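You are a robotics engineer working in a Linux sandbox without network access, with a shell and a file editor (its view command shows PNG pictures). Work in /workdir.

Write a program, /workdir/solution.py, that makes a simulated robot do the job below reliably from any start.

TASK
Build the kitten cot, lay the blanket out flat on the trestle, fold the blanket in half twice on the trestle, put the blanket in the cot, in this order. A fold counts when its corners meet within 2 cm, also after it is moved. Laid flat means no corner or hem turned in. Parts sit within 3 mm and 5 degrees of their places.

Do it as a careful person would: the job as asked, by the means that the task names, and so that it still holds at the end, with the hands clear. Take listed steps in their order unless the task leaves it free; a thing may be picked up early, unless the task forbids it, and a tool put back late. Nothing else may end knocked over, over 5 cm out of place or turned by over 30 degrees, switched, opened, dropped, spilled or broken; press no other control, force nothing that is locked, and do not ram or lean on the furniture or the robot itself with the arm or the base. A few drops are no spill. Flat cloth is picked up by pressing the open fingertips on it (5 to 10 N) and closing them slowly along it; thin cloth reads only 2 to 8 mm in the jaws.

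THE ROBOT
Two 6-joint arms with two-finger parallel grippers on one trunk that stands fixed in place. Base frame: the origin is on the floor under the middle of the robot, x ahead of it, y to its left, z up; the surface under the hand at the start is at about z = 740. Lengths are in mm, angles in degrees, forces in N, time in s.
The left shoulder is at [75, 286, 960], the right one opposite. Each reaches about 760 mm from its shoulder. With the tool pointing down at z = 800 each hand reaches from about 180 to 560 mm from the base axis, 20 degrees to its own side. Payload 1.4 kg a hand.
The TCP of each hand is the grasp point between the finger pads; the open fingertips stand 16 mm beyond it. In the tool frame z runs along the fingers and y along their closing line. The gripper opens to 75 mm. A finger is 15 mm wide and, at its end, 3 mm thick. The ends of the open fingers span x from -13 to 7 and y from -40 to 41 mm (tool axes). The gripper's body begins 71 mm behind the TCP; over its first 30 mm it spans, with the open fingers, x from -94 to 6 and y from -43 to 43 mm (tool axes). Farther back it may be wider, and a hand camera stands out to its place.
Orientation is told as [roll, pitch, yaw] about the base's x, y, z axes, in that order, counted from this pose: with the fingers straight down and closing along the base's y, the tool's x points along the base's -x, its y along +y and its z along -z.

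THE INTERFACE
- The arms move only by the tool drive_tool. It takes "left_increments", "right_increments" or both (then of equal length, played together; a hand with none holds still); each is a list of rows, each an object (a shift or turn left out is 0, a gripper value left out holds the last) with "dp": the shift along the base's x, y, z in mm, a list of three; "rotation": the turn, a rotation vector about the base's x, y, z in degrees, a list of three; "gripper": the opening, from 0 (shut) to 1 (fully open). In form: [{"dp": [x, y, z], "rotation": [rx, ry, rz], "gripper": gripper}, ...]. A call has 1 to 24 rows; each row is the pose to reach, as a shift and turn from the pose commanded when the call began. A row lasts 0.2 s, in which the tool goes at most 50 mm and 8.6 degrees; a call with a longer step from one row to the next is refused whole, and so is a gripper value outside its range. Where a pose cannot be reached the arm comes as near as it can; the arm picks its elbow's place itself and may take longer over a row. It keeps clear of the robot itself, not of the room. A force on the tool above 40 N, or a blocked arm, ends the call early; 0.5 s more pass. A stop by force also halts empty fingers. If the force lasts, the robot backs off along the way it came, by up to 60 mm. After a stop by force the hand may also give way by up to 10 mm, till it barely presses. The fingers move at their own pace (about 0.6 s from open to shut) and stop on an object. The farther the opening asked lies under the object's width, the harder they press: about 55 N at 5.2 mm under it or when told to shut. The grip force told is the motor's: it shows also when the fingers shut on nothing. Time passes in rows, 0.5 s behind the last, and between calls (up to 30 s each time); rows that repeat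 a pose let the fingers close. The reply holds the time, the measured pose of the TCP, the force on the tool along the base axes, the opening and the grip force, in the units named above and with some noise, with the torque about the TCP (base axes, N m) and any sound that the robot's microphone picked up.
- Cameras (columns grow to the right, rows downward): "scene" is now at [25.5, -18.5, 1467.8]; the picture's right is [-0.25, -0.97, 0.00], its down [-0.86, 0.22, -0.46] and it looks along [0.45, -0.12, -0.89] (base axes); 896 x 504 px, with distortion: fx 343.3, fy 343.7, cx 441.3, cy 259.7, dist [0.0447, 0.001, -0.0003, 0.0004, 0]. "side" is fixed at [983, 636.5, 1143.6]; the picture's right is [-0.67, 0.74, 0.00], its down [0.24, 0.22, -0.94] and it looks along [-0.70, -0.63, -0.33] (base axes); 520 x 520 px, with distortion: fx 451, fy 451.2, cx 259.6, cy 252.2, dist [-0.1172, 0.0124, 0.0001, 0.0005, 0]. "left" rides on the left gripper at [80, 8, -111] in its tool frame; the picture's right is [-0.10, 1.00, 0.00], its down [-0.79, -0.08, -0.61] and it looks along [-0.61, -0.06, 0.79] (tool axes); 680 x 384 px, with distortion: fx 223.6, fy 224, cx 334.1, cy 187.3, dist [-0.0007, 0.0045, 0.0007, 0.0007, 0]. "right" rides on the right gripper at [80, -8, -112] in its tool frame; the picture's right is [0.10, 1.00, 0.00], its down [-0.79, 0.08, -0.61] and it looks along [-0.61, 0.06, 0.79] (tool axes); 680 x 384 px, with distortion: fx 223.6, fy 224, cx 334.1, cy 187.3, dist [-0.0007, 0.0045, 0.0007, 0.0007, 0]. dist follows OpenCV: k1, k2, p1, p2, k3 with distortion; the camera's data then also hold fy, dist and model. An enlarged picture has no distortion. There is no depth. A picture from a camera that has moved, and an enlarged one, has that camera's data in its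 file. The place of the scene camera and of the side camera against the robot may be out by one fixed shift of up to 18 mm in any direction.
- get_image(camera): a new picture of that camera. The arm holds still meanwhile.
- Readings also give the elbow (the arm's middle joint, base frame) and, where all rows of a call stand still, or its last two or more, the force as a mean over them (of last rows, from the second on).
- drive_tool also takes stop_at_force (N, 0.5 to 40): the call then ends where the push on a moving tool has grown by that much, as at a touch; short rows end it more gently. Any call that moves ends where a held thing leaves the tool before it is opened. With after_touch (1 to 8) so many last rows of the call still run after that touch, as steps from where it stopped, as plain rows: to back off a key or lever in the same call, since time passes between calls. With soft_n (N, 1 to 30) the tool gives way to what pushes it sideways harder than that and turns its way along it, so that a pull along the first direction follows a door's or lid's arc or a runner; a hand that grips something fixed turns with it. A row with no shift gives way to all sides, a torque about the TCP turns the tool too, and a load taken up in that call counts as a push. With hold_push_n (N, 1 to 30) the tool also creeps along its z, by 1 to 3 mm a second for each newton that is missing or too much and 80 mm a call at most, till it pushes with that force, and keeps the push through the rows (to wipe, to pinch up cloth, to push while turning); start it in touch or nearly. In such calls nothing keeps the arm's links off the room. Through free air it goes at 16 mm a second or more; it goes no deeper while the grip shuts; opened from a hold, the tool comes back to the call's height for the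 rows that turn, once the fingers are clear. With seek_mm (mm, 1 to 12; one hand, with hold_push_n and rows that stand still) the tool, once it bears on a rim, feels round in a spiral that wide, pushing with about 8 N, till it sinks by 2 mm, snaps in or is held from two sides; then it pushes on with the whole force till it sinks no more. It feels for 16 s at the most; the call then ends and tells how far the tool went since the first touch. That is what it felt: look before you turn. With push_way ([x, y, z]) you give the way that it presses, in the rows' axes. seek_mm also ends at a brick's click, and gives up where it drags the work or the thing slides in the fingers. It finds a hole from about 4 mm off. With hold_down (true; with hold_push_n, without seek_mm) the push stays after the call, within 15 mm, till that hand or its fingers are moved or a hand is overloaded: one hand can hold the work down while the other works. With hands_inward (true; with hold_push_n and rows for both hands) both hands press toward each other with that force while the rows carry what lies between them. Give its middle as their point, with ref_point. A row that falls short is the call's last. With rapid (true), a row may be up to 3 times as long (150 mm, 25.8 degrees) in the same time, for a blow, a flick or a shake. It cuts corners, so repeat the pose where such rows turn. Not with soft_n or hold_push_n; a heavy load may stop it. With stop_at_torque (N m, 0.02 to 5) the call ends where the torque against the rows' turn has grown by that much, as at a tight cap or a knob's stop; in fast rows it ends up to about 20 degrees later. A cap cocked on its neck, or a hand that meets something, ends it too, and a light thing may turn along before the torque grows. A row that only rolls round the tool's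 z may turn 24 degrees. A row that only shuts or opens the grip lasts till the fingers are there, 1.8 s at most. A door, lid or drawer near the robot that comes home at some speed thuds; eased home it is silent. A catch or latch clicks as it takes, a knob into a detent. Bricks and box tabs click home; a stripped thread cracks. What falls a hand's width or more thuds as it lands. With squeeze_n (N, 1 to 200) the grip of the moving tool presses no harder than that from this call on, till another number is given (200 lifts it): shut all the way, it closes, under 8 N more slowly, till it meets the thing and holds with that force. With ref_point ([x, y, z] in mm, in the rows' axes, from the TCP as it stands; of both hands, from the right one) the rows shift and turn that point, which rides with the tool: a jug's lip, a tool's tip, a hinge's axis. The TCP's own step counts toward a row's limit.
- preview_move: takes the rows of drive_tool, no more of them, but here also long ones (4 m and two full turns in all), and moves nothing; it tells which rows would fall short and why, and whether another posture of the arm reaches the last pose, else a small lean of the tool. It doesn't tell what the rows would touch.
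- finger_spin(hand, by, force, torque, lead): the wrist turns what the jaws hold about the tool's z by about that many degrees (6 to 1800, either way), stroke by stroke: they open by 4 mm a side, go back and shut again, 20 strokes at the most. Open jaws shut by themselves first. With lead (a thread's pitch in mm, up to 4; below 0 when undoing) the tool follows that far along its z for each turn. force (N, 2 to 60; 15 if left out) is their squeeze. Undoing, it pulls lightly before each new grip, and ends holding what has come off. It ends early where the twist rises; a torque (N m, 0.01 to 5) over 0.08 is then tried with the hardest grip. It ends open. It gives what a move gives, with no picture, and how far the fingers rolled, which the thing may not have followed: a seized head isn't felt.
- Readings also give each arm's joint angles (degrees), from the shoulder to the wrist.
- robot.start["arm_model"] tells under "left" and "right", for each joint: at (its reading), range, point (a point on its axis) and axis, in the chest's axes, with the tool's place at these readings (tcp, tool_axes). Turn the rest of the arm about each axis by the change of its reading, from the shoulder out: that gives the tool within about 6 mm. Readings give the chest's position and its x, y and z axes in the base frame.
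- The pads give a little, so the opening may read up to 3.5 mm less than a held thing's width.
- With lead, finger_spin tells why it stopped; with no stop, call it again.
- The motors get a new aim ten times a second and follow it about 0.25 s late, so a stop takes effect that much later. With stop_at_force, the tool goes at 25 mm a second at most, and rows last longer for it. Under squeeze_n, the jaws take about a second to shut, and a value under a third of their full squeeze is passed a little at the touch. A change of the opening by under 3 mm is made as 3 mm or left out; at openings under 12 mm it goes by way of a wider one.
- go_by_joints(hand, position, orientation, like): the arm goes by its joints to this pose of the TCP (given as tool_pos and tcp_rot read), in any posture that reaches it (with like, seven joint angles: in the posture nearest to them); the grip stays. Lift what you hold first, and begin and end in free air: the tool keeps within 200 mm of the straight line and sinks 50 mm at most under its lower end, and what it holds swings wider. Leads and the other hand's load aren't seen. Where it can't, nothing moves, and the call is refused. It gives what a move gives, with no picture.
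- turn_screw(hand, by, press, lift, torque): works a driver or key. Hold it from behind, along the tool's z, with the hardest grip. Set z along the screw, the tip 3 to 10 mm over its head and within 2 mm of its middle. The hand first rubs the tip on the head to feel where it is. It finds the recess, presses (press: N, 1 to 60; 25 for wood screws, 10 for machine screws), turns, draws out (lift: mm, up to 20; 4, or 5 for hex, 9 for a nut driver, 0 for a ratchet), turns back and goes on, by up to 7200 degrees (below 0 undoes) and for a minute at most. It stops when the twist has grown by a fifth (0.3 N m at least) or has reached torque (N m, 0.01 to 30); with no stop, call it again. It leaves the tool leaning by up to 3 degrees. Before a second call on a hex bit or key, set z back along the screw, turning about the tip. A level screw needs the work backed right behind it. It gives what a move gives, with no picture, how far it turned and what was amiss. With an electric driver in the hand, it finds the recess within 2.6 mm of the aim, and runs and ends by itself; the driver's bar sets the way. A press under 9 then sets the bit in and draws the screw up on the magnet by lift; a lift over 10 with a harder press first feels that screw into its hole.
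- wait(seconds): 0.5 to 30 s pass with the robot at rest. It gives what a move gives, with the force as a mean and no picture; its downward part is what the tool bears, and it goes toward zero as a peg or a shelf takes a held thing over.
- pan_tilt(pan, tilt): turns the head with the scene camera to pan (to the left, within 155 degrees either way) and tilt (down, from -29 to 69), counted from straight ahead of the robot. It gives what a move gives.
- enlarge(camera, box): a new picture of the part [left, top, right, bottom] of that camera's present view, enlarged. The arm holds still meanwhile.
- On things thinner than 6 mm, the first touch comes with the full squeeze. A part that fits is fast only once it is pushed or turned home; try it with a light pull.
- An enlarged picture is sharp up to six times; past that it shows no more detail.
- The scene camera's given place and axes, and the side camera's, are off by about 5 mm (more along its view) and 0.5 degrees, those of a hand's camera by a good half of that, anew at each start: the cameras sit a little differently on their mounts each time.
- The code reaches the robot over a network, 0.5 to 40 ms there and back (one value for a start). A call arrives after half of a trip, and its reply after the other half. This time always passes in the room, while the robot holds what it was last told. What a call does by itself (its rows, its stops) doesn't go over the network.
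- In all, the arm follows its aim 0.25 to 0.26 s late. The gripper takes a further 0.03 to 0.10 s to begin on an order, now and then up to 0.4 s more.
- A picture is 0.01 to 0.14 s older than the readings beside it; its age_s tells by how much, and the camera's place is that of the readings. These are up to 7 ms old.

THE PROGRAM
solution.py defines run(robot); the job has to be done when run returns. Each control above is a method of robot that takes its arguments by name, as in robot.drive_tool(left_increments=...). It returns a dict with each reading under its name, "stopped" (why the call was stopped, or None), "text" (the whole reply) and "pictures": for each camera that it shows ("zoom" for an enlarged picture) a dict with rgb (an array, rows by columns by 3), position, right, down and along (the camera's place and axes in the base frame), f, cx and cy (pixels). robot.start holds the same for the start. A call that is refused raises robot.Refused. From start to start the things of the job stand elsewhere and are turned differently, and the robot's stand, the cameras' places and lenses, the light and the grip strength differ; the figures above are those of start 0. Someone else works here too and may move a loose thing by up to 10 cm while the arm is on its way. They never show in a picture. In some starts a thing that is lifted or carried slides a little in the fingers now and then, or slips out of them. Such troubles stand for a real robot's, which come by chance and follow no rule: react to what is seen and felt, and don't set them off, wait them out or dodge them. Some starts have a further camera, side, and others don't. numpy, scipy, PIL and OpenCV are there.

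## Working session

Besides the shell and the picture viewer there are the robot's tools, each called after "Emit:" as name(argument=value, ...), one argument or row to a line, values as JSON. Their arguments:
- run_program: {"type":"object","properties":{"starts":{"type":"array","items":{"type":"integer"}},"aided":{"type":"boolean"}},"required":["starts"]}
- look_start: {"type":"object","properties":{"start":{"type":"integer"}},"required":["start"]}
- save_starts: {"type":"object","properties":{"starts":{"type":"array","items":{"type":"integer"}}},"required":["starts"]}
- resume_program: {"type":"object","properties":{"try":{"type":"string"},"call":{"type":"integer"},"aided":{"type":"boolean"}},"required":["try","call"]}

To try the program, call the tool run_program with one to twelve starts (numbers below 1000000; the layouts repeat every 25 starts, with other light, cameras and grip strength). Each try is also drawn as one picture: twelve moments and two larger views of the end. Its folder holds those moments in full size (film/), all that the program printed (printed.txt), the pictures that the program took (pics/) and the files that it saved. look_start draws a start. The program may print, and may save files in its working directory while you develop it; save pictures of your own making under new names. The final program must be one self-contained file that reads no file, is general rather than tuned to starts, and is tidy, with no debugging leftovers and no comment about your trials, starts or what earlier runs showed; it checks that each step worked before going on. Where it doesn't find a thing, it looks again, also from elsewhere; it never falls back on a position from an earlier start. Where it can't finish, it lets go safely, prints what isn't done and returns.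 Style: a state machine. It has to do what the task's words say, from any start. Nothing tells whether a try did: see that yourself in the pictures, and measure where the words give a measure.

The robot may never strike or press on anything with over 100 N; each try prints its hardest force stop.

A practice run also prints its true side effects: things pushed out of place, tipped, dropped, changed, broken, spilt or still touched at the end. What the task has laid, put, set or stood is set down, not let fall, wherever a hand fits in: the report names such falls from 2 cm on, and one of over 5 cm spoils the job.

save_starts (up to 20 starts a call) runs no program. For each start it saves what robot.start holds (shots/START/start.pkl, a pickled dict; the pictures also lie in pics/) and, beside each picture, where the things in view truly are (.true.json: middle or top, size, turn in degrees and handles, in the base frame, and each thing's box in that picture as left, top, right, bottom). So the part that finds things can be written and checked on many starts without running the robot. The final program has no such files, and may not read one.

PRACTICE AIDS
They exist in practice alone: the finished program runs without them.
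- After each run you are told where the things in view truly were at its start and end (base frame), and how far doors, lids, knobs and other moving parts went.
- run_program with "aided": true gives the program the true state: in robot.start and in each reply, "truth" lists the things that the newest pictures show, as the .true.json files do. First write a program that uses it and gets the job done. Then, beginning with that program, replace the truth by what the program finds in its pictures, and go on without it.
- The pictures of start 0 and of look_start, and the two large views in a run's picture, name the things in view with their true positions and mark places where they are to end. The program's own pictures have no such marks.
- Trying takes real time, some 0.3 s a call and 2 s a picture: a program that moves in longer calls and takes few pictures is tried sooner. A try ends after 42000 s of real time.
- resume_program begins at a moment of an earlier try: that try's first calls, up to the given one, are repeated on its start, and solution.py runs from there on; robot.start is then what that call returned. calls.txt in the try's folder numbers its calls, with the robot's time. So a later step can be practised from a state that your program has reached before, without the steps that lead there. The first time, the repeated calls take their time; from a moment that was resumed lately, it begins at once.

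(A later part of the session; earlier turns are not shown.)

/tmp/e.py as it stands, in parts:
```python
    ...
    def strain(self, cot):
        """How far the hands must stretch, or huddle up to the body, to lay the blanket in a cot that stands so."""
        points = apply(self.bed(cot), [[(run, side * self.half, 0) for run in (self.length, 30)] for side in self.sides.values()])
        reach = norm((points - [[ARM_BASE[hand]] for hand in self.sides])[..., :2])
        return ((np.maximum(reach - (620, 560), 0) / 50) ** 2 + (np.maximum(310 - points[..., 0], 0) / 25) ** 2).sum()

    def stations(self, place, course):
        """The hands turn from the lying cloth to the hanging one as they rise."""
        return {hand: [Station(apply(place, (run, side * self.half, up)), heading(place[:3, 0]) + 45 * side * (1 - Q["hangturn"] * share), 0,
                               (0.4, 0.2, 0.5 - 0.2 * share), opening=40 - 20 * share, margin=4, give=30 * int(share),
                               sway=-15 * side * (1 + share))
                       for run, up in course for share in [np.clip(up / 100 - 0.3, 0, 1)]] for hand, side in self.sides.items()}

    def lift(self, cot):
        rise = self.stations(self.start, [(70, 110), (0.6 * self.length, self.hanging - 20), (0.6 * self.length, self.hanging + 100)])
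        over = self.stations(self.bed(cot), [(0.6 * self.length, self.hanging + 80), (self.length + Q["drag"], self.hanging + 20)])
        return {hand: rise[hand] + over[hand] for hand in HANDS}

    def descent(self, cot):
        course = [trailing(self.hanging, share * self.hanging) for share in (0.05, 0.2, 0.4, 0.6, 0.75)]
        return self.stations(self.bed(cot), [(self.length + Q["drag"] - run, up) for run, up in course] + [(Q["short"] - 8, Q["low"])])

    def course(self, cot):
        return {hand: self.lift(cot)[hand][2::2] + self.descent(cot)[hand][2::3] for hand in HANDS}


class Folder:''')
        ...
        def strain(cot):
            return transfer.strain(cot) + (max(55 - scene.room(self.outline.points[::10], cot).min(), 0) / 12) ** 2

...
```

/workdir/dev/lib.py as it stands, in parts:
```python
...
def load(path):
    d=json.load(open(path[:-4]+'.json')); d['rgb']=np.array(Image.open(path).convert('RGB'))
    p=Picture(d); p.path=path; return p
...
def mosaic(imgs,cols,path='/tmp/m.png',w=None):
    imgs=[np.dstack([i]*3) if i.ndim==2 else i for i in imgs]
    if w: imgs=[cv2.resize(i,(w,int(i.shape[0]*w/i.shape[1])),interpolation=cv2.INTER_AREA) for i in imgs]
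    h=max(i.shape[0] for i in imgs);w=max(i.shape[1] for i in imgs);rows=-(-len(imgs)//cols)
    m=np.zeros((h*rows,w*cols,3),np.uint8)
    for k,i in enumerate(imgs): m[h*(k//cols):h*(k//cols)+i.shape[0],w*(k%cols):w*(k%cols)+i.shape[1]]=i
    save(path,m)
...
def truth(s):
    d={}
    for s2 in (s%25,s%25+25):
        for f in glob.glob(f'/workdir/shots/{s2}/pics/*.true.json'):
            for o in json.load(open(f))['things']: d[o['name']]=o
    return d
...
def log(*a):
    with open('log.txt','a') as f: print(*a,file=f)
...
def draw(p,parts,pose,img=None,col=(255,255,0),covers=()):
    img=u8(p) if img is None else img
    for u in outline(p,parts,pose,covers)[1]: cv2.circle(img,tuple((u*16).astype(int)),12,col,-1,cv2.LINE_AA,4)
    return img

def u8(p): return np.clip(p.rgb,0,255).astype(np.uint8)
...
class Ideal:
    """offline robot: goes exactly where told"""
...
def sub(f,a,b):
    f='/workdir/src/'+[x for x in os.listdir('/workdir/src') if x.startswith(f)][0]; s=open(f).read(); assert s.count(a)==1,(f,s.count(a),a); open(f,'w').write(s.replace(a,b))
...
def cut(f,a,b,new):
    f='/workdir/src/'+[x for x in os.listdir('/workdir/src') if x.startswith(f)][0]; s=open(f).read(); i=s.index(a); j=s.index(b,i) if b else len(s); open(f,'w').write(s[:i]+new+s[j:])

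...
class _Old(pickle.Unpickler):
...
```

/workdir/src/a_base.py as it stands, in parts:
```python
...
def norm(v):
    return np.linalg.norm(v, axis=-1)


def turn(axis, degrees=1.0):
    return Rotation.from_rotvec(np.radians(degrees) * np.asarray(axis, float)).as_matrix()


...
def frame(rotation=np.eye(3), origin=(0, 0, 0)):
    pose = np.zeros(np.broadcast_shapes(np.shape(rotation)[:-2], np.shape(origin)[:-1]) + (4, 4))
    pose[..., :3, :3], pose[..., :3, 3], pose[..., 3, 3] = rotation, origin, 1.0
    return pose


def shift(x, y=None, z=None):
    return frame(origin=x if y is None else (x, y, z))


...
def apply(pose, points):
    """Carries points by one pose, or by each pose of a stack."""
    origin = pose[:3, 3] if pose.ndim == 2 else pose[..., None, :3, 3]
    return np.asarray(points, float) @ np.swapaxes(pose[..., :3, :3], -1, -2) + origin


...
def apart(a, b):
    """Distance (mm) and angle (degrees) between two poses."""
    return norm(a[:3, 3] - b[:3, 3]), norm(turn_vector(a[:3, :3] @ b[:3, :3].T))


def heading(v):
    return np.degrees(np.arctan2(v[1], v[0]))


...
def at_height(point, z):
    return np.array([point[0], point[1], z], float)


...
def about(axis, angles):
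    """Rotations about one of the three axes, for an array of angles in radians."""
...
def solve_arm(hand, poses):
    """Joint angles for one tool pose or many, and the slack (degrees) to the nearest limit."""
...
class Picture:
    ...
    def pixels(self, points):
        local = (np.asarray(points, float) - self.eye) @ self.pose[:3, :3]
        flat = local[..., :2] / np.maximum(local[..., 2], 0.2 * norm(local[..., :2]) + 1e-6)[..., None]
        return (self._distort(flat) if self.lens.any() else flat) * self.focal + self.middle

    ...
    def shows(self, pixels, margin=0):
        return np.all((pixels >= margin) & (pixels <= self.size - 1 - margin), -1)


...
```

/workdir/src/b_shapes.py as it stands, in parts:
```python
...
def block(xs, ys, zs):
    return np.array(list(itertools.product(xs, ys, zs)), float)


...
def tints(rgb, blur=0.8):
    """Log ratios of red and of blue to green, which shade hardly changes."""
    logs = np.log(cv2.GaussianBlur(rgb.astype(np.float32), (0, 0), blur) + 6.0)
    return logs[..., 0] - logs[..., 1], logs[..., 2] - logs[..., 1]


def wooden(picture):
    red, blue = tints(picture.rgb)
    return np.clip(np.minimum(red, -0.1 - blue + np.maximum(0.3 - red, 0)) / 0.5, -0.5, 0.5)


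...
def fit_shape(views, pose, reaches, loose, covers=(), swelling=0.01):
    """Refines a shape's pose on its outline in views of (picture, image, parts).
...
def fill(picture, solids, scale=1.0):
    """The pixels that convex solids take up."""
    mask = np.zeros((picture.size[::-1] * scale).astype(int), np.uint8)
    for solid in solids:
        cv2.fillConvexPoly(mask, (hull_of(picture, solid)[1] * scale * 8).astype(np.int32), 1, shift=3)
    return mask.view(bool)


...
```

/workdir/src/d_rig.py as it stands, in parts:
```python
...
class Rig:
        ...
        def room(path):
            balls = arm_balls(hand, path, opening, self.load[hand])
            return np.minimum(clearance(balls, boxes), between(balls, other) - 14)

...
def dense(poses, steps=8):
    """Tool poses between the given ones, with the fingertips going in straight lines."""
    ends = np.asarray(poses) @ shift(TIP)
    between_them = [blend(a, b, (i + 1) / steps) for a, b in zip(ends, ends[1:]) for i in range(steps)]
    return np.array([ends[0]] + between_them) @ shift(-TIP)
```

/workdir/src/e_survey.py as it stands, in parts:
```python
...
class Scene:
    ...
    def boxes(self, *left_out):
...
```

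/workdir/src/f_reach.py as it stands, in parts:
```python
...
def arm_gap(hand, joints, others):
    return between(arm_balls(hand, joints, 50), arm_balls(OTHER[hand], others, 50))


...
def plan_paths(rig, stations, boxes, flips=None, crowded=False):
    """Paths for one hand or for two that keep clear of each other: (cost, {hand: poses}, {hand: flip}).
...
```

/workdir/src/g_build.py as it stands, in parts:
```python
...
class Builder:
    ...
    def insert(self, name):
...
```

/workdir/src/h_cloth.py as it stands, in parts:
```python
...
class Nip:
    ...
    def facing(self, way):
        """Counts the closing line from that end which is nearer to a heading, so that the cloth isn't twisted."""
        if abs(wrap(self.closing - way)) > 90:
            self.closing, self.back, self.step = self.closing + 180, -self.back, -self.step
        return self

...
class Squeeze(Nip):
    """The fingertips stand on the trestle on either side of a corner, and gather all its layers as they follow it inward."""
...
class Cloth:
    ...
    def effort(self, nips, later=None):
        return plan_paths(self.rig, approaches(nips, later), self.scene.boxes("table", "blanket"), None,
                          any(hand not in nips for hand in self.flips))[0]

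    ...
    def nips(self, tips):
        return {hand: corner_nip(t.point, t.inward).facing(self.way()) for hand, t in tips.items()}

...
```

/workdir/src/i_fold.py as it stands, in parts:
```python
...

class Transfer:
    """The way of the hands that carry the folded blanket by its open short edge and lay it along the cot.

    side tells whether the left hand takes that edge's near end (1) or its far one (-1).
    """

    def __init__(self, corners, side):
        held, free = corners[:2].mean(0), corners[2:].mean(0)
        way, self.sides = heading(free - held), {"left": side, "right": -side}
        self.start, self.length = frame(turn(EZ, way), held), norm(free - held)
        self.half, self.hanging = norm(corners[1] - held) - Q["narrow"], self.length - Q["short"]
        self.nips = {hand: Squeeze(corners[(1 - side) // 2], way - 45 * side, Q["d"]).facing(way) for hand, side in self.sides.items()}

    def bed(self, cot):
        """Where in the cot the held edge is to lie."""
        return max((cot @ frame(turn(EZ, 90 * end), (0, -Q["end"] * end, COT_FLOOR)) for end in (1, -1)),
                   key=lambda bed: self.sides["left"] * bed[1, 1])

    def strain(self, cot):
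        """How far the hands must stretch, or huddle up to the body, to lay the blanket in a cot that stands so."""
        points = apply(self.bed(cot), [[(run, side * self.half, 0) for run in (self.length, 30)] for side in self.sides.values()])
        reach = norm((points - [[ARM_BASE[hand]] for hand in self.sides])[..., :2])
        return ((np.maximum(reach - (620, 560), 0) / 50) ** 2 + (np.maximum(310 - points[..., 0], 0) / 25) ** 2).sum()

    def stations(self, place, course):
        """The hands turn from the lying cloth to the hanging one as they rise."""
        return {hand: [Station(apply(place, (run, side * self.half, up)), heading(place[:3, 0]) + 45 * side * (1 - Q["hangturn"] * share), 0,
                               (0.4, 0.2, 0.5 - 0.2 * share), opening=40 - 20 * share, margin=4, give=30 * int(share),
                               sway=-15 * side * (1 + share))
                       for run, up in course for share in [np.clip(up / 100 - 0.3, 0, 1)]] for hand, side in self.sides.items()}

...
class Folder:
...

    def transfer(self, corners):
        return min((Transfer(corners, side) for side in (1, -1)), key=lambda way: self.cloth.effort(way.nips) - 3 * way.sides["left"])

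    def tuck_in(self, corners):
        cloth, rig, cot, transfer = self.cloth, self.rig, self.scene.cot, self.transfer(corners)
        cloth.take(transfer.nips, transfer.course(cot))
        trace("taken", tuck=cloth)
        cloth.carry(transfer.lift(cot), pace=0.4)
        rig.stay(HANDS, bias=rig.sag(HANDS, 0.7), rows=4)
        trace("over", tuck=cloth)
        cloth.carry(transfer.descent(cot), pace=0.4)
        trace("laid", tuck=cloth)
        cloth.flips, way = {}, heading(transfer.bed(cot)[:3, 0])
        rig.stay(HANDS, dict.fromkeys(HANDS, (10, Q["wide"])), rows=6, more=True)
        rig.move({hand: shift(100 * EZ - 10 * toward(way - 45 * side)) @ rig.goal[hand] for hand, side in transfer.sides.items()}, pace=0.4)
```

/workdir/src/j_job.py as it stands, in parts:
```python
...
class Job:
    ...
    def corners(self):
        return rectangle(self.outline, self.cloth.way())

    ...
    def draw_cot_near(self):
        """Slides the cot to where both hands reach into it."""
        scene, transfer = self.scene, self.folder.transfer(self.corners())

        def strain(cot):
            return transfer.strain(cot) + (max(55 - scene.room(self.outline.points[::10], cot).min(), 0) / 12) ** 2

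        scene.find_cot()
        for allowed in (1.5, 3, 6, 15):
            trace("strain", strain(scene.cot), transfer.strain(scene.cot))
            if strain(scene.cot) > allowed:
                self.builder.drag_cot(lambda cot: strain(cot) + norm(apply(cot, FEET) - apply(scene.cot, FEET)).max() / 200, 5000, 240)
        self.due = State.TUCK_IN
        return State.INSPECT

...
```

```bash
cd /workdir; cat > /tmp/t3.py <<'E'
import sys; sys.path.insert(0,'/workdir/dev')
from lib import *
import lib
g,j,st=lib._Old(open('/workdir/runs/059_start13/cp101.pkl','rb')).load(); c=j.cloth; sc=j.scene; sc.rack=None
r=Ideal(); r.P=dict(g.sent); g.robot=r; rng=np.random.default_rng(0); exec(sys.argv[1])
def ang(s,h,q,f): return Rotation.from_matrix(turn(EZ,90-s.closing)@q[:3,:3]@turn(EZ,180*f)@DOWN).as_euler('ZXY',True)[[0,2,1]].round().astype(int).tolist()
for x,y,yaw in L:
    R=apply(frame(turn(EZ,yaw),(x,y,740)),[(0,0,0),(200,0,0),(200,260,0),(0,260,0)]); O=np.linspace(R[0],R[1],9); T=Transfer(R,1)
    cots=frame(about(2,np.radians(rng.uniform(-125,-55,4000))),rng.uniform((x+140,-600,740),(550,-50,740),(4000,3)))
    cost=[T.strain(k)+(max(55-sc.room(O,k).min(),0)/12)**2+norm(apply(k,FEET)-apply(j.home,FEET)).max()/200 for k in cots]; cot=cots[np.argmin(cost)]
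    sc.cot=cot; sc.boards={n:cot@SEATS[n] for n in BOARDS}; B=sc.boxes('table','blanket')
    print(x,y,yaw,np.round([min(cost),T.strain(cot),*cot[:2,3],heading(cot[:3,1]),c.effort(T.nips),c.effort(Transfer(R,-1).nips),c.effort(T.nips,T.course(cot))],1))
    S={h:T.nips[h].stations()+T.lift(cot)[h]+T.descent(cot)[h] for h in HANDS}
    cost,paths,fl=plan_paths(g,S,B); print('  ',cost,fl)
    if paths:
        print('  ',arm_gap('left',*(solve_arm(h,dense(paths[h],2))[0] for h in HANDS)).astype(int))
        if len(L)<3:
            for h in HANDS: print(h,[ang(s,h,q,fl[h]) for s,q in zip(S[h],paths[h])])
E
python3 /tmp/t3.py "L=[(x,y,0) for x in (255,305) for y in (-90,-20,40)]"; python3 /tmp/t3.py "L=[(280,-20,0)]"
```

```text
255 -90 0 [   4.1    3.2  401.2 -295.5    7.6   17.6   15.2    inf]
   67.2521874289812 {'right': 1, 'left': 1}
   [42 43 37 34 37 46 43 44 50 43 42 32 59 63 67 70 66 67 67 73 80 74 64 67 67 56 47]
255 -20 0 [   1.5    0.5  420.6 -250.6   22.     inf    8.     inf]
   72.2418225607646 {'right': 1, 'left': 1}
   [50 55 40 40 40 45 43 36 38 40 37 26 51 56 60 63 67 67 66 64 65 67 66 59 52 51 51]
255 40 0 [   1.     0.   413.1 -178.1    4.9   44.4    8.2    inf]
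   inf {'left': 0, 'right': 0}
   [ 51 -22  37  37  38   1  49  50  46  59  77  69  86  76  69  75  82  77  73  68  64  65  66  60  55  55  55]
305 -90 0 [   8.     7.5  454.6 -305.3    9.9   11.6   10.5    inf]
   inf {'left': 0, 'right': 0}
   [ 53  49  38  38  38 -10  50  58  65  71  77  79  91  75  66  65  68  64  61  64  72  83  93  87  78  67  56]
305 -20 0 [   2.3    1.2  446.1 -236.8   13.1   15.6    8.5    inf]
   80.44741514877776 {'right': 1, 'left': 0}
   [38 22 42 42 42 41 51 32 38 45 49 41 65 62 63 62 65 69 73 64 58 57 56 47 39 39 39]
305 40 0 [   1.2    0.1  447.4 -192.3   18.1   17.2    5.5   54.8]
   80.9920484253336 {'left': 0, 'right': 1}
   [34 35 39 38 37 40 39 25 49 52 58 59 74 66 61 68 62 70 71 65 68 57 49 46 44 44 44]
280 -20 0 [   1.8    1.1  424.3 -227.9    4.8   13.7   11.5    inf]
   82.51721279520137 {'right': 1, 'left': 0}
   [41 22 40 40 38 23 43 41 42 44 47 51 84 85 83 85 84 77 63 59 59 61 62 57 52 52 52]
left [[15, 0, -36], [-10, -40, 0], [-10, -45, 0], [45, 0, -50], [0, -50, -36], [-30, -65, -12], [15, -80, 0], [15, -80, 12], [15, -80, 0], [15, -65, 0], [0, -65, 0], [-30, -65, 0], [-45, -50, 0], [-45, -50, 0]]
right [[-15, 24, 12], [-10, 20, 0], [0, 15, 0], [-30, 24, 12], [-30, 24, 36], [-30, 24, 50], [0, 24, 24], [-15, 36, 24], [0, 24, 24], [0, 24, 12], [0, 24, 0], [15, 24, 0], [15, 36, 0], [15, 36, 0]]
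```

```bash
cd /workdir; cat > /tmp/e.py <<'E'
import sys; sys.path.insert(0,'/workdir/dev')
from lib import *
cut('i','class Transfer:','    def stations(self, place','''class Transfer:
    """The way of the hands that carry the folded blanket by the ends of its open long edge and lay it across the cot."""

    def __init__(self, corners):
        held, free = corners[1:3].mean(0), corners[[0, 3]].mean(0)
        way, self.sides = heading(free - held), {"left": -1, "right": 1}
        self.start, self.length = frame(turn(EZ, way), held), norm(free - held)
        self.half, self.hanging = norm(corners[1] - held) - Q["narrow"], self.length - Q["short"]
        self.nips = {hand: Squeeze(corners[(3 - side) // 2], way - 45 * side, Q["d"]).facing(way) for hand, side in self.sides.items()}

    def bed(self, cot):
        """Where in the cot the held edge is to lie."""
        return max((cot @ frame(turn(EZ, way)) @ shift(-self.length / 2, 0, COT_FLOOR) for way in (0, 180)), key=lambda bed: -bed[1, 1])

    def strain(self, cot):
        """How far the hands must stretch, huddle up to the body or turn, to lay the blanket in a cot that stands so."""
        bed = self.bed(cot)
        points = apply(bed, [[(run, side * self.half, 0) for run in (self.length, 30)] for side in self.sides.values()])
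        reach = norm((points - [[ARM_BASE[hand]] for hand in self.sides])[..., :2])
        return (((np.maximum(reach - 560, 0) / 50) ** 2 + (np.maximum(270 - points[..., 0], 0) / 25) ** 2).sum()
                + (heading(-bed[:3, 0]) / 30) ** 2)

''')
cut('i','    def transfer(self, corners)','    def tuck_in','')
sub('i','self.transfer(corners)','Transfer(corners)'); sub('j','self.folder.transfer(','Transfer(')
E
python3 /tmp/e.py; sed -i 's/Transfer(R,1)/Transfer(R)/; s/c.effort(Transfer(R,-1).nips),//; s/rng.uniform(-125,-55,4000)/rng.uniform(-200,-130,4000)/; s/(x+140,-600,740)/(x+110,-600,740)/' /tmp/t3.py;  python3 /tmp/t3.py "Q['hangturn']=0; L=[(x,y,0) for x in (255,305) for y in (-200,-140,-90,-20,40)]"; python3 /tmp/t3.py "Q['hangturn']=0;L=[(280,-60,0)]"
```

```text
255 -200 0 [ 20.9   4.4 548.3 -66.1 -48.    inf   inf]
   inf {}
255 -140 0 [  12.3    9.8  381.9 -373.3  -90.     1.7   20.7]
   27.675905822625673 {'right': 1, 'left': 1}
   [ 71  63  56  56  53  56  61  65  71 101 113 107  82  87  84  94  99  93  90 101 102  81  68  68  68  68  68]
255 -90 0 [   6.4    4.3  371.4 -338.1  -83.1    1.7   20.2]
   24.980579481657948 {'right': 1, 'left': 1}
   [54 53 51 51 57 59 61 65 71 93 96 93 68 64 62 70 79 72 67 64 65 60 59 57 61 68 76]
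255 -20 0 [   3.     1.1  383.6 -271.2  -84.6    2.4   18.6]
   21.768426824193256 {'right': 1, 'left': 0}
   [ 57  54  53  53  55  61  70  74  82 106 130 113 101 107 113 113 113 109 107  90  77  66  58  51  52  52  52]
255 40 0 [   2.3    0.1  383.6 -219.3  -83.5    4.4   19.8]
   21.833742241514294 {'left': 0, 'right': 1}
   [ 59  57  55  51  49  55  65  72  81  93 105  99 100  92  85  85  85  80  76  72  70  69  70  75  84  84  84]
305 -200 0 [  27.9   23.8  419.7 -428.2  -88.1    8.9    inf]
   inf {}
305 -140 0 [  16.7   15.   415.9 -384.6  -91.     3.4    inf]
   inf {}
305 -90 0 [   9.4    7.7  419.2 -333.3  -89.9    3.2   21. ]
   27.61357635486438 {'right': 1, 'left': 1}
   [54 53 51 54 60 60 61 65 71 93 96 89 63 78 91 94 99 93 90 87 70 59 59 72 86 76 68]
305 -20 0 [   4.4    2.4  421.5 -262.7  -88.2    4.8   19.5]
   24.60159862153743 {'left': 0, 'right': 1}
   [ 62  58  49  55  55  51  60  66  74  88 101  97  96  88  80  80  80  80  80  70  65  61  76  75  69  63  59]
305 40 0 [   2.6    0.7  415.4 -241.6  -76.1   11.3   25.7]
   29.004760595615842 {'left': 0, 'right': 1}
   [ 74  65  51  58  65  58  55  71  88  87  85  98 120 121 119 119 119 101  83  79  79  70  64  68  68  69  70]
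280 -60 0 [   5.6    3.3  401.4 -312.4  -79.3    2.6   22.6]
   25.071576168352404 {'right': 1, 'left': 1}
   [54 53 50 51 53 56 61 65 71 93 96 93 68 74 79 79 79 72 67 78 85 79 82 79 76 68 61]
left [[15, 12, -12], [10, 15, 0], [10, 15, 0], [15, 24, 0], [15, 24, 0], [15, 12, -12], [0, 36, -36], [0, 36, -24], [0, 36, -24], [0, 36, -24], [15, 50, -12], [30, 50, 0], [45, 36, -12], [45, 36, -24]]
right [[0, 36, -12], [0, 35, 0], [0, 25, 0], [0, 0, 0], [0, -12, 0], [15, -12, -24], [-15, 12, -12], [0, 0, 0], [0, 0, 0], [0, 12, 0], [0, 24, 0], [0, 36, 0], [15, 36, 0], [15, 36, 0]]
```

```bash
cd /workdir; grep -h -E "\] (spot|fold|moves)|FOLD[012]" runs/059_start{2,4,7,11,13}/log.txt | cut -c1-220
```

```text
[4 t=5.0 r=7] spot [ 487.3 -133.5  740. ] -0.33 58.92 50 
[14 t=20.1 r=25] spot [ 475.4 -125.4  740. ] -0.33 48.99 50 
FOLD0 [393 518 379 514] [ 6  2  2 11] [3 3 7 3] 0.97
[60 t=121.8 r=477] fold {'left': 1, 'right': -1} {'left': array([502.9, 119.9, 740. ]), 'right': array([ 472.9, -397.5,  740. ])} 
[68 t=135.2 r=520] moves {'left': array([ 60.8, -21.3,   0. ]), 'right': array([ 46.7, -11.1,   0. ])} 
FOLD1 [194 532 196 517] A [24, 14, 12] B [14, -10, 19]
[80 t=148.8 r=571] fold {'left': 1, 'right': -1} {'left': array([ 546.2, -185.4,  740. ]), 'right': array([ 352.8, -163. ,  740. ])} 
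[89 t=170.8 r=638] moves {'left': array([-39.8, -52.3,   0. ]), 'right': array([-36. , -55.3,   0. ])} 
FOLD2 [205 270 200 257] [12, -11, 17] [-103, -165, 12] [0, -22, 24] max 194
[4 t=4.9 r=6] spot [ 423.4 -124.8  740. ] 0.04 23.59 40 
[14 t=18.4 r=27] spot [ 417.4 -116.8  740. ] 0.04 18.45 50 
FOLD0 [397 515 396 509] [7 2 2 6] [11  7  3  2] 0.99
[59 t=115.7 r=413] fold {'left': 1, 'right': -1} {'left': array([454.2, 137.3, 740. ]), 'right': array([ 464.4, -378.2,  740. ])} 
[66 t=128.7 r=425] fold {'left': 1, 'right': -1} {'left': array([454.1, 138.8, 740. ]), 'right': array([ 464.6, -378.8,  740. ])} 
FOLD0 [397 517 396 510] [7 2 1 5] [11  7  3  2] 0.99
[80 t=152.6 r=444] fold {'left': 1, 'right': -1} {'left': array([453.9, 138.8, 740. ]), 'right': array([ 464.5, -378.7,  740. ])} 
[87 t=165.1 r=454] fold {'left': 1, 'right': -1} {'left': array([454. , 138.5, 740. ]), 'right': array([ 464.5, -378.6,  740. ])} 
FOLD0 [397 517 396 509] [8 2 1 5] [11  7  3  2] 0.99
[101 t=188.8 r=476] fold {'left': 1, 'right': -1} {'left': array([454. , 138.7, 740. ]), 'right': array([ 464.6, -378.5,  740. ])} 
[108 t=201.7 r=486] fold {'left': 1, 'right': -1} {'left': array([454. , 138.6, 740. ]), 'right': array([ 464.5, -378.7,  740. ])} 
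[4 t=4.8 r=7] spot [ 452.  -167.8  740. ] -0.02 47.31 50 
[15 t=19.2 r=28] spot [ 452.  -167.8  740. ] -0.02 46.64 50 
FOLD0 [394 517 396 515] [12  0  0  4] [16  4  6  3] 0.99
[116 t=253.2 r=1019] fold {'left': 1, 'right': -1} {'left': array([482. ,  84.5, 740. ]), 'right': array([ 452.9, -431.7,  740. ])} 
[124 t=267.0 r=1053] moves {'left': array([31. ,  4.6,  0. ]), 'right': array([56.4, 10.5,  0. ])} 
FOLD1 [199 523 179 523] A [9, -8, 18] B [10, 1, 8]
[137 t=280.8 r=1101] fold {'left': 1, 'right': -1} {'left': array([ 520.5, -191.1,  740. ]), 'right': array([ 321.1, -183.8,  740. ])} 
[146 t=305.2 r=1161] moves {'left': array([  0.3, -38.2,   0. ]), 'right': array([  4.7, -53.4,   0. ])} 
FOLD0 [393 517 394 515] [9 1 2 0] [9 3 3 7] 0.99
[201 t=425.6 r=1631] fold {'left': 1, 'right': -1} {'left': array([462.3,  73.1, 740. ]), 'right': array([ 453.6, -444.2,  740. ])} 
[210 t=447.6 r=1681] fold {'left': 1, 'right': -1} {'left': array([460.9,  71.2, 740. ]), 'right': array([ 453.6, -445.3,  740. ])} 
[4 t=4.9 r=7] spot [ 471.9 -126.2  740. ] 0.60 42.88 45 
[14 t=18.7 r=26] spot [ 471.9 -118.2  740. ] 0.60 40.23 50 
FOLD0 [395 516 388 514] [9 4 2 4] [13  3  3  3] 0.99
[129 t=288.9 r=1074] fold {'left': 1, 'right': -1} {'left': array([472.1, 169.6, 740. ]), 'right': array([ 526. , -344.3,  740. ])} 
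[137 t=304.0 r=1113] moves {'left': array([63.1, -5.5,  0. ]), 'right': array([37. ,  2.6,  0. ])} 
FOLD1 [191 530 197 524] A [20, -3, 15] B [9, -3, 16]
[150 t=318.1 r=1166] fold {'left': 1, 'right': -1} {'left': array([ 553.1, -117.7,  740. ]), 'right': array([ 361.2, -123.7,  740. ])} 
[153 t=323.6 r=1173] fold {'left': 1, 'right': -1} {'left': array([ 552.9, -117.9,  740. ]), 'right': array([ 361.3, -123.9,  740. ])} 
[4 t=5.2 r=7] spot [420.9  -0.4 740. ] 0.48 19.86 15 
[14 t=19.9 r=27] spot [420.9  -0.4 740. ] 0.48 19.86 15 
FOLD0 [388 517 396 506] [8 1 1 9] [15  3  6  3] 0.98
[58 t=113.1 r=427] fold {'left': 1, 'right': -1} {'left': array([455.5, 261.8, 740. ]), 'right': array([ 475.5, -255.4,  740. ])} 
[66 t=128.2 r=474] moves {'left': array([43.4, -4.4,  0. ]), 'right': array([30. ,  1.7,  0. ])} 
FOLD1 [197 533 197 517] A [28, -4, 21] B [13, -11, 16]
[78 t=142.1 r=526] fold {'left': 1, 'right': -1} {'left': array([508.5, -90. , 740. ]), 'right': array([310.8, -82.3, 740. ])} 
[89 t=165.9 r=607] moves {'left': array([  3.5, -37.1,   0. ]), 'right': array([  5.6, -48.1,   0. ])} 
FOLD2 [200 269 209 252] [11, -5, 10] [5, 0, 15] [2, -1, 21] max 11
```

```bash
cd /workdir; sed -n 60,220p src/b_shapes.py; ls runs/055_start1/film | head -20
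```

```text
def wooden(picture):
    red, blue = tints(picture.rgb)
    return np.clip(np.minimum(red, -0.1 - blue + np.maximum(0.3 - red, 0)) / 0.5, -0.5, 0.5)


def colourless(picture):
    red, blue = tints(picture.rgb)
    return -np.clip(np.hypot(red - 0.01, 0.5 * (blue + 0.05)) / 0.24, 0.0, 1.0)


def dark_grey(picture):
    plain, light = colourless(picture), cv2.GaussianBlur(picture.rgb[..., 1], (0, 0), 0.8)
    level = np.percentile(light[plain >= np.percentile(plain, 85)], 50)
    return np.minimum(plain, -np.clip((light / level - 1.4) / 0.8, 0.0, 1.0))


def looks(picture):
    """Tints and brightness together, for a grey thing before any background."""
    red, blue = tints(picture.rgb)
    return np.dstack([red, 0.7 * blue, 0.6 * np.log(cv2.GaussianBlur(picture.rgb[..., 1], (0, 0), 0.8) + 20)])


def hull_of(picture, points):
    pixels = np.clip(picture.pixels(points), -1e4, 1e4)
    order = cv2.convexHull(pixels.astype(np.float32), returnPoints=False).ravel()
    return order, pixels[order]


def within(hull, pixels, margin=0.0):
    edges = np.roll(hull, -1, 0) - hull
    normals = unit(np.stack([edges[:, 1], -edges[:, 0]], 1))
    return (pixels @ normals.T - (hull * normals).sum(1)).max(1) <= margin


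def outline(picture, parts, pose, covers=(), spacing=4.0):
    """Points on the visible silhouette of convex parts: in the shape, in the picture, and normals."""
    hulls = [hull_of(picture, apply(pose, part)) for part in parts]
    points, normals = [np.zeros((0, 3))], [np.zeros((0, 2))]
    for part, (order, hull) in zip(parts, hulls):
        for a, b, edge in zip(part[order], part[np.roll(order, -1)], np.roll(hull, -1, 0) - hull):
            count = min(int(norm(edge) / spacing), 300)
            points.append(a + np.outer((np.arange(count) + 0.5) / max(count, 1), b - a))
            normals.append(np.tile(unit([edge[1], -edge[0]]), (count, 1)))
    points, normals = np.concatenate(points), np.concatenate(normals)
    pixels = picture.pixels(apply(pose, points))
    keep = picture.shows(pixels, 3) & (sample(picture.hidden.view(np.uint8), pixels) == 0)
    for _, hull in hulls:
        keep &= ~within(hull, pixels + 2.0 * normals)
    for cover in covers:
        keep &= ~within(hull_of(picture, cover)[1], pixels, 3.0)
    return points[keep], pixels[keep], normals[keep]


def contrast(image, pixels, normals, width=1.5):
    """The step in an image from outside an outline to inside; for looks, any step that has grey inside."""
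    inside = sample(image, pixels - width * normals)
    step = inside - sample(image, pixels + width * normals)
    if image.ndim == 2:
        return step
    size = norm(ndimage.uniform_filter1d(step, 5, axis=0))
    return size / (size + 0.05) * np.clip(1.6 - norm(inside[..., :2] - (0.02, -0.04)) / 0.2, 0, 1) - 0.15


def best_offset(image, pixels, normals, reach):
    """The shift of an outline in the picture that gives it the most contrast."""
    step = max(1.0, reach / 14.0)
    grid = np.mgrid[-reach:reach + 1:step, -reach:reach + 1:step].reshape(2, -1).T
    some = slice(None, None, max(1, len(pixels) // 200))
    scores = contrast(cv2.GaussianBlur(image, (0, 0), 0.6 * step), pixels[some, None] + grid,
                      normals[some, None], 1.0 + step).mean(0)
    return grid[np.argmax(scores * (1 - 0.1 * (norm(grid) / reach) ** 2))]


def nearest_edges(image, pixels, normals, reach):
    """Distance along each normal to the best edge, and its strength."""
    steps = np.arange(-np.ceil(reach) - 1, np.ceil(reach) + 2)
    response = contrast(image, pixels[:, None] + steps[:, None] * normals[:, None], normals[:, None])
    best = 1 + np.argmax((response * (1 - 0.4 * (steps / steps[-1]) ** 2))[:, 1:-1], 1)
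    before, peak, after = (response[np.arange(len(best)), best + i] for i in (-1, 0, 1))
    fraction = np.clip(0.5 * (after - before) / np.maximum(2 * peak - before - after, 1e-3), -1, 1)
    return steps[best] + fraction, peak


def fit_shape(views, pose, reaches, loose, covers=(), swelling=0.01):
    """Refines a shape's pose on its outline in views of (picture, image, parts).

    reaches (mm) say how far off it may be in each round, loose its spread in degrees and mm (own axes),
    swelling by how many pixels blur may widen it. Gives the pose and the share of the outline that lies on an edge.
    """
    centre = np.concatenate(views[0][2]).mean(0)
    spread = np.concatenate([np.broadcast_to(s, 3) for s in loose] + [np.full(len(views), swelling)])

    def moved(change):
        return pose @ frame(turn(change[:3]), centre + change[3:6]) @ shift(-centre)

    change, support = np.zeros(len(spread)), 0.0
    for stage, share in enumerate((0.5, 0.35, 0.2, 0.1, 0.05, 0.0)):
        matches = []
        for index, (picture, image, parts) in enumerate(views):
            points, pixels, normals = outline(picture, parts, moved(change), covers)
            if len(points) < 10:
                continue
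            span = reaches[0] * picture.focal[0] / norm(apply(pose, centre) - picture.eye)
            if stage == 0:
                pixels = pixels + best_offset(image, pixels, normals, span)
            offsets, strength = nearest_edges(image, pixels, normals, 2.0 + share * span)
            weights = np.clip((strength - 0.1) / 0.3, 0, 1) * picture.shows(pixels, 3)
            matches.append((index, picture, points, pixels + offsets[:, None] * normals, normals, weights))
        if not matches:
            return pose, 0.0

        def misses(trial):
            placed = moved(trial)
            return np.concatenate([((picture.pixels(apply(placed, points)) - goals) * normals).sum(1) + trial[6 + index]
                                   for index, picture, points, goals, normals, _ in matches])

        weights = np.concatenate([match[-1] for match in matches])
        for softness in (8.0, 4.0, 2.0, 1.0, 1.0) if stage else (100.0, 16.0, 8.0, 4.0, 2.0):
            miss = misses(change)
            slopes = np.stack([(misses(change + 0.01 * step) - miss) / 0.01 for step in np.eye(len(change))], 1)
            weighted = slopes.T * (0.2 * weights / (1 + (miss / softness) ** 2))
            change -= np.linalg.solve(weighted @ slopes + np.diag(spread ** -2.0),
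                                      weighted @ miss + change / spread ** 2)
        support = np.mean((weights > 0.3) & (np.abs(misses(change)) < 1.5))
    if reaches[1:]:
        return fit_shape(views, moved(change), reaches[1:], loose, covers, swelling)
    return moved(change), support


def fill(picture, solids, scale=1.0):
    """The pixels that convex solids take up."""
    mask = np.zeros((picture.size[::-1] * scale).astype(int), np.uint8)
    for solid in solids:
        cv2.fillConvexPoly(mask, (hull_of(picture, solid)[1] * scale * 8).astype(np.int32), 1, shift=3)
    return mask.view(bool)


def search_shape(picture, parts, evidence, places, yaws):
    """The standing pose in which a shape covers the most evidence, and the mean evidence there."""
    rng = np.random.default_rng(0)
    sizes = np.array([np.prod(np.sort(np.ptp(part, axis=0))[1:]) for part in parts])
    inner = np.array([rng.dirichlet(np.full(len(parts[i]), 0.15)) @ parts[i]
                      for i in rng.choice(len(parts), 50, p=sizes / sizes.sum())])
    soft = cv2.GaussianBlur(evidence, (0, 0), 1.5)
    scores = np.array([sample(soft, picture.pixels(places[:, None] + inner @ turn(EZ, yaw).T)).mean(1)
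                       for yaw in yaws])

    def placed(guess):
        return frame(turn(EZ, guess[2] / 2), at_height(guess, TABLE_Z))

    def covered(guess):
        return evidence[fill(picture, [apply(placed(guess), part) for part in parts])]

    rows, columns = np.unravel_index(np.argsort(-scores, axis=None)[:300], scores.shape)
    guesses = sorted((np.r_[places[j, :2], 2 * yaws[i]] for i, j in zip(rows, columns)),
                     key=lambda guess: -covered(guess).sum())
    best = min((optimize.minimize(lambda guess: -covered(guess).sum(), guess, method="Nelder-Mead", options={
        "initial_simplex": guess + np.r_[np.zeros((1, 3)), 15 * np.eye(3)], "xatol": 0.5, "fatol": 5, "maxfev": 150})
        for guess in guesses[:12:3]), key=lambda result: result.fun).x
    return placed(best), covered(best).sum() / max(len(covered(best)), 1)
00_0s.png
01_25s.png
02_71s.png
03_98s.png
04_122s.png
05_151s.png
06_202s.png
07_225s.png
08_301s.png
09_378s.png
10_503s.png
11_508s.png
```

```bash
cd /workdir; cat > /tmp/r.py <<'E'
import sys; sys.path.insert(0,'/workdir/dev')
from lib import *
RP=[block((-80,80),(-47,47),(0,6))]+[block((-72,72),(y-4,y+4),(6,26)) for y in (-35,-15,15,35)]
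ims=[]
for d in sorted(glob.glob('runs/05[3-7]_start*')):
    s=int(d.split('start')[1]); L=open(d+'/log.txt').read()
    if 'STATE MAKE_ROOM' not in L or 'INSERT' not in L: continue
    o=truth(s)['board rack']; F=frame(turn(EZ,o['yaw']),at_height(o['centre'],740)); best=None
    for f in sorted(glob.glob(d+'/pics/*.json'),key=lambda f:int(os.path.basename(f)[:3]))[-40:]:
        if 'true' in f: continue
        j=json.load(open(f))
        if j['position'][2]<1400: continue
        p=load(f[:-5]+'.png'); u=p.pixels(apply(F,RACK*(1.1,1.2,1)))
        if p.shows(u).all() and (best is None or p.focal[0]>best[0].focal[0]): best=p,u
    if best:
        p,u=best; G,sup=fit_shape([(p,wooden(p),RP)],F,(30,10),STANDING); print(p.path,p.focal[0],sup,apart(F,G),[round(float(np.median(t[fill(p,[apply(G,RACK)])])),2) for t in tints(p.rgb)]); a=np.maximum(u.min(0).astype(int)-15,0);b=u.max(0).astype(int)+15
        ims+= [cv2.resize(i[a[1]:b[1],a[0]:b[0]],(330,380),interpolation=cv2.INTER_CUBIC) for i in (u8(p),draw(p,RP,G))]
mosaic(ims[:8],4)
E
python3 /tmp/r.py
```

```text
runs/055_start0/pics/341_scene.png 343.3 0.589041095890411 (np.float64(16.154463513000245), np.float64(0.17383136875303015)) [0.27, -0.43]
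runs/055_start1/pics/197_scene.png 395.3 0.85 (np.float64(15.3448782428914), np.float64(0.03975011643517766)) [0.24, -0.41]
runs/055_start10/pics/368_scene.png 330.4 0.8596491228070176 (np.float64(8.742626839368523), np.float64(0.5930523253862303)) [0.15, -0.34]
runs/055_start11/pics/529_scene.png 350.8 0.7333333333333333 (np.float64(6.66429670386107), np.float64(1.3743759652673628)) [0.18, -0.35]
runs/055_start13/pics/313_scene.png 332.0 0.8153846153846154 (np.float64(13.282139847601815), np.float64(0.5533966076961203)) [0.22, -0.41]
runs/055_start19/pics/286_zoom.png 732.6 0.664 (np.float64(0.5598655828822615), np.float64(0.6571483813183158)) [0.19, -0.39]
runs/055_start2/pics/294_scene.png 409.2 0.5609756097560976 (np.float64(14.120663049657589), np.float64(0.35312581522724973)) [0.3, -0.47]
runs/055_start4/pics/599_scene.png 405.3 0.7051282051282052 (np.float64(14.321666095054848), np.float64(1.0118471673751745)) [0.24, -0.46]
runs/055_start5/pics/469_scene.png 413.2 0.8507462686567164 (np.float64(9.210231705658328), np.float64(1.037059953548468)) [0.21, -0.37]
runs/055_start7/pics/476_scene.png 302.5 0.7846153846153846 (np.float64(17.996614959597984), np.float64(0.8458348859094198)) [0.19, -0.37]
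runs/055_start9/pics/772_zoom.png 755.7 0.29375 (np.float64(11.463010567799289), np.float64(2.8352850147252746)) [0.01, -0.06]
```

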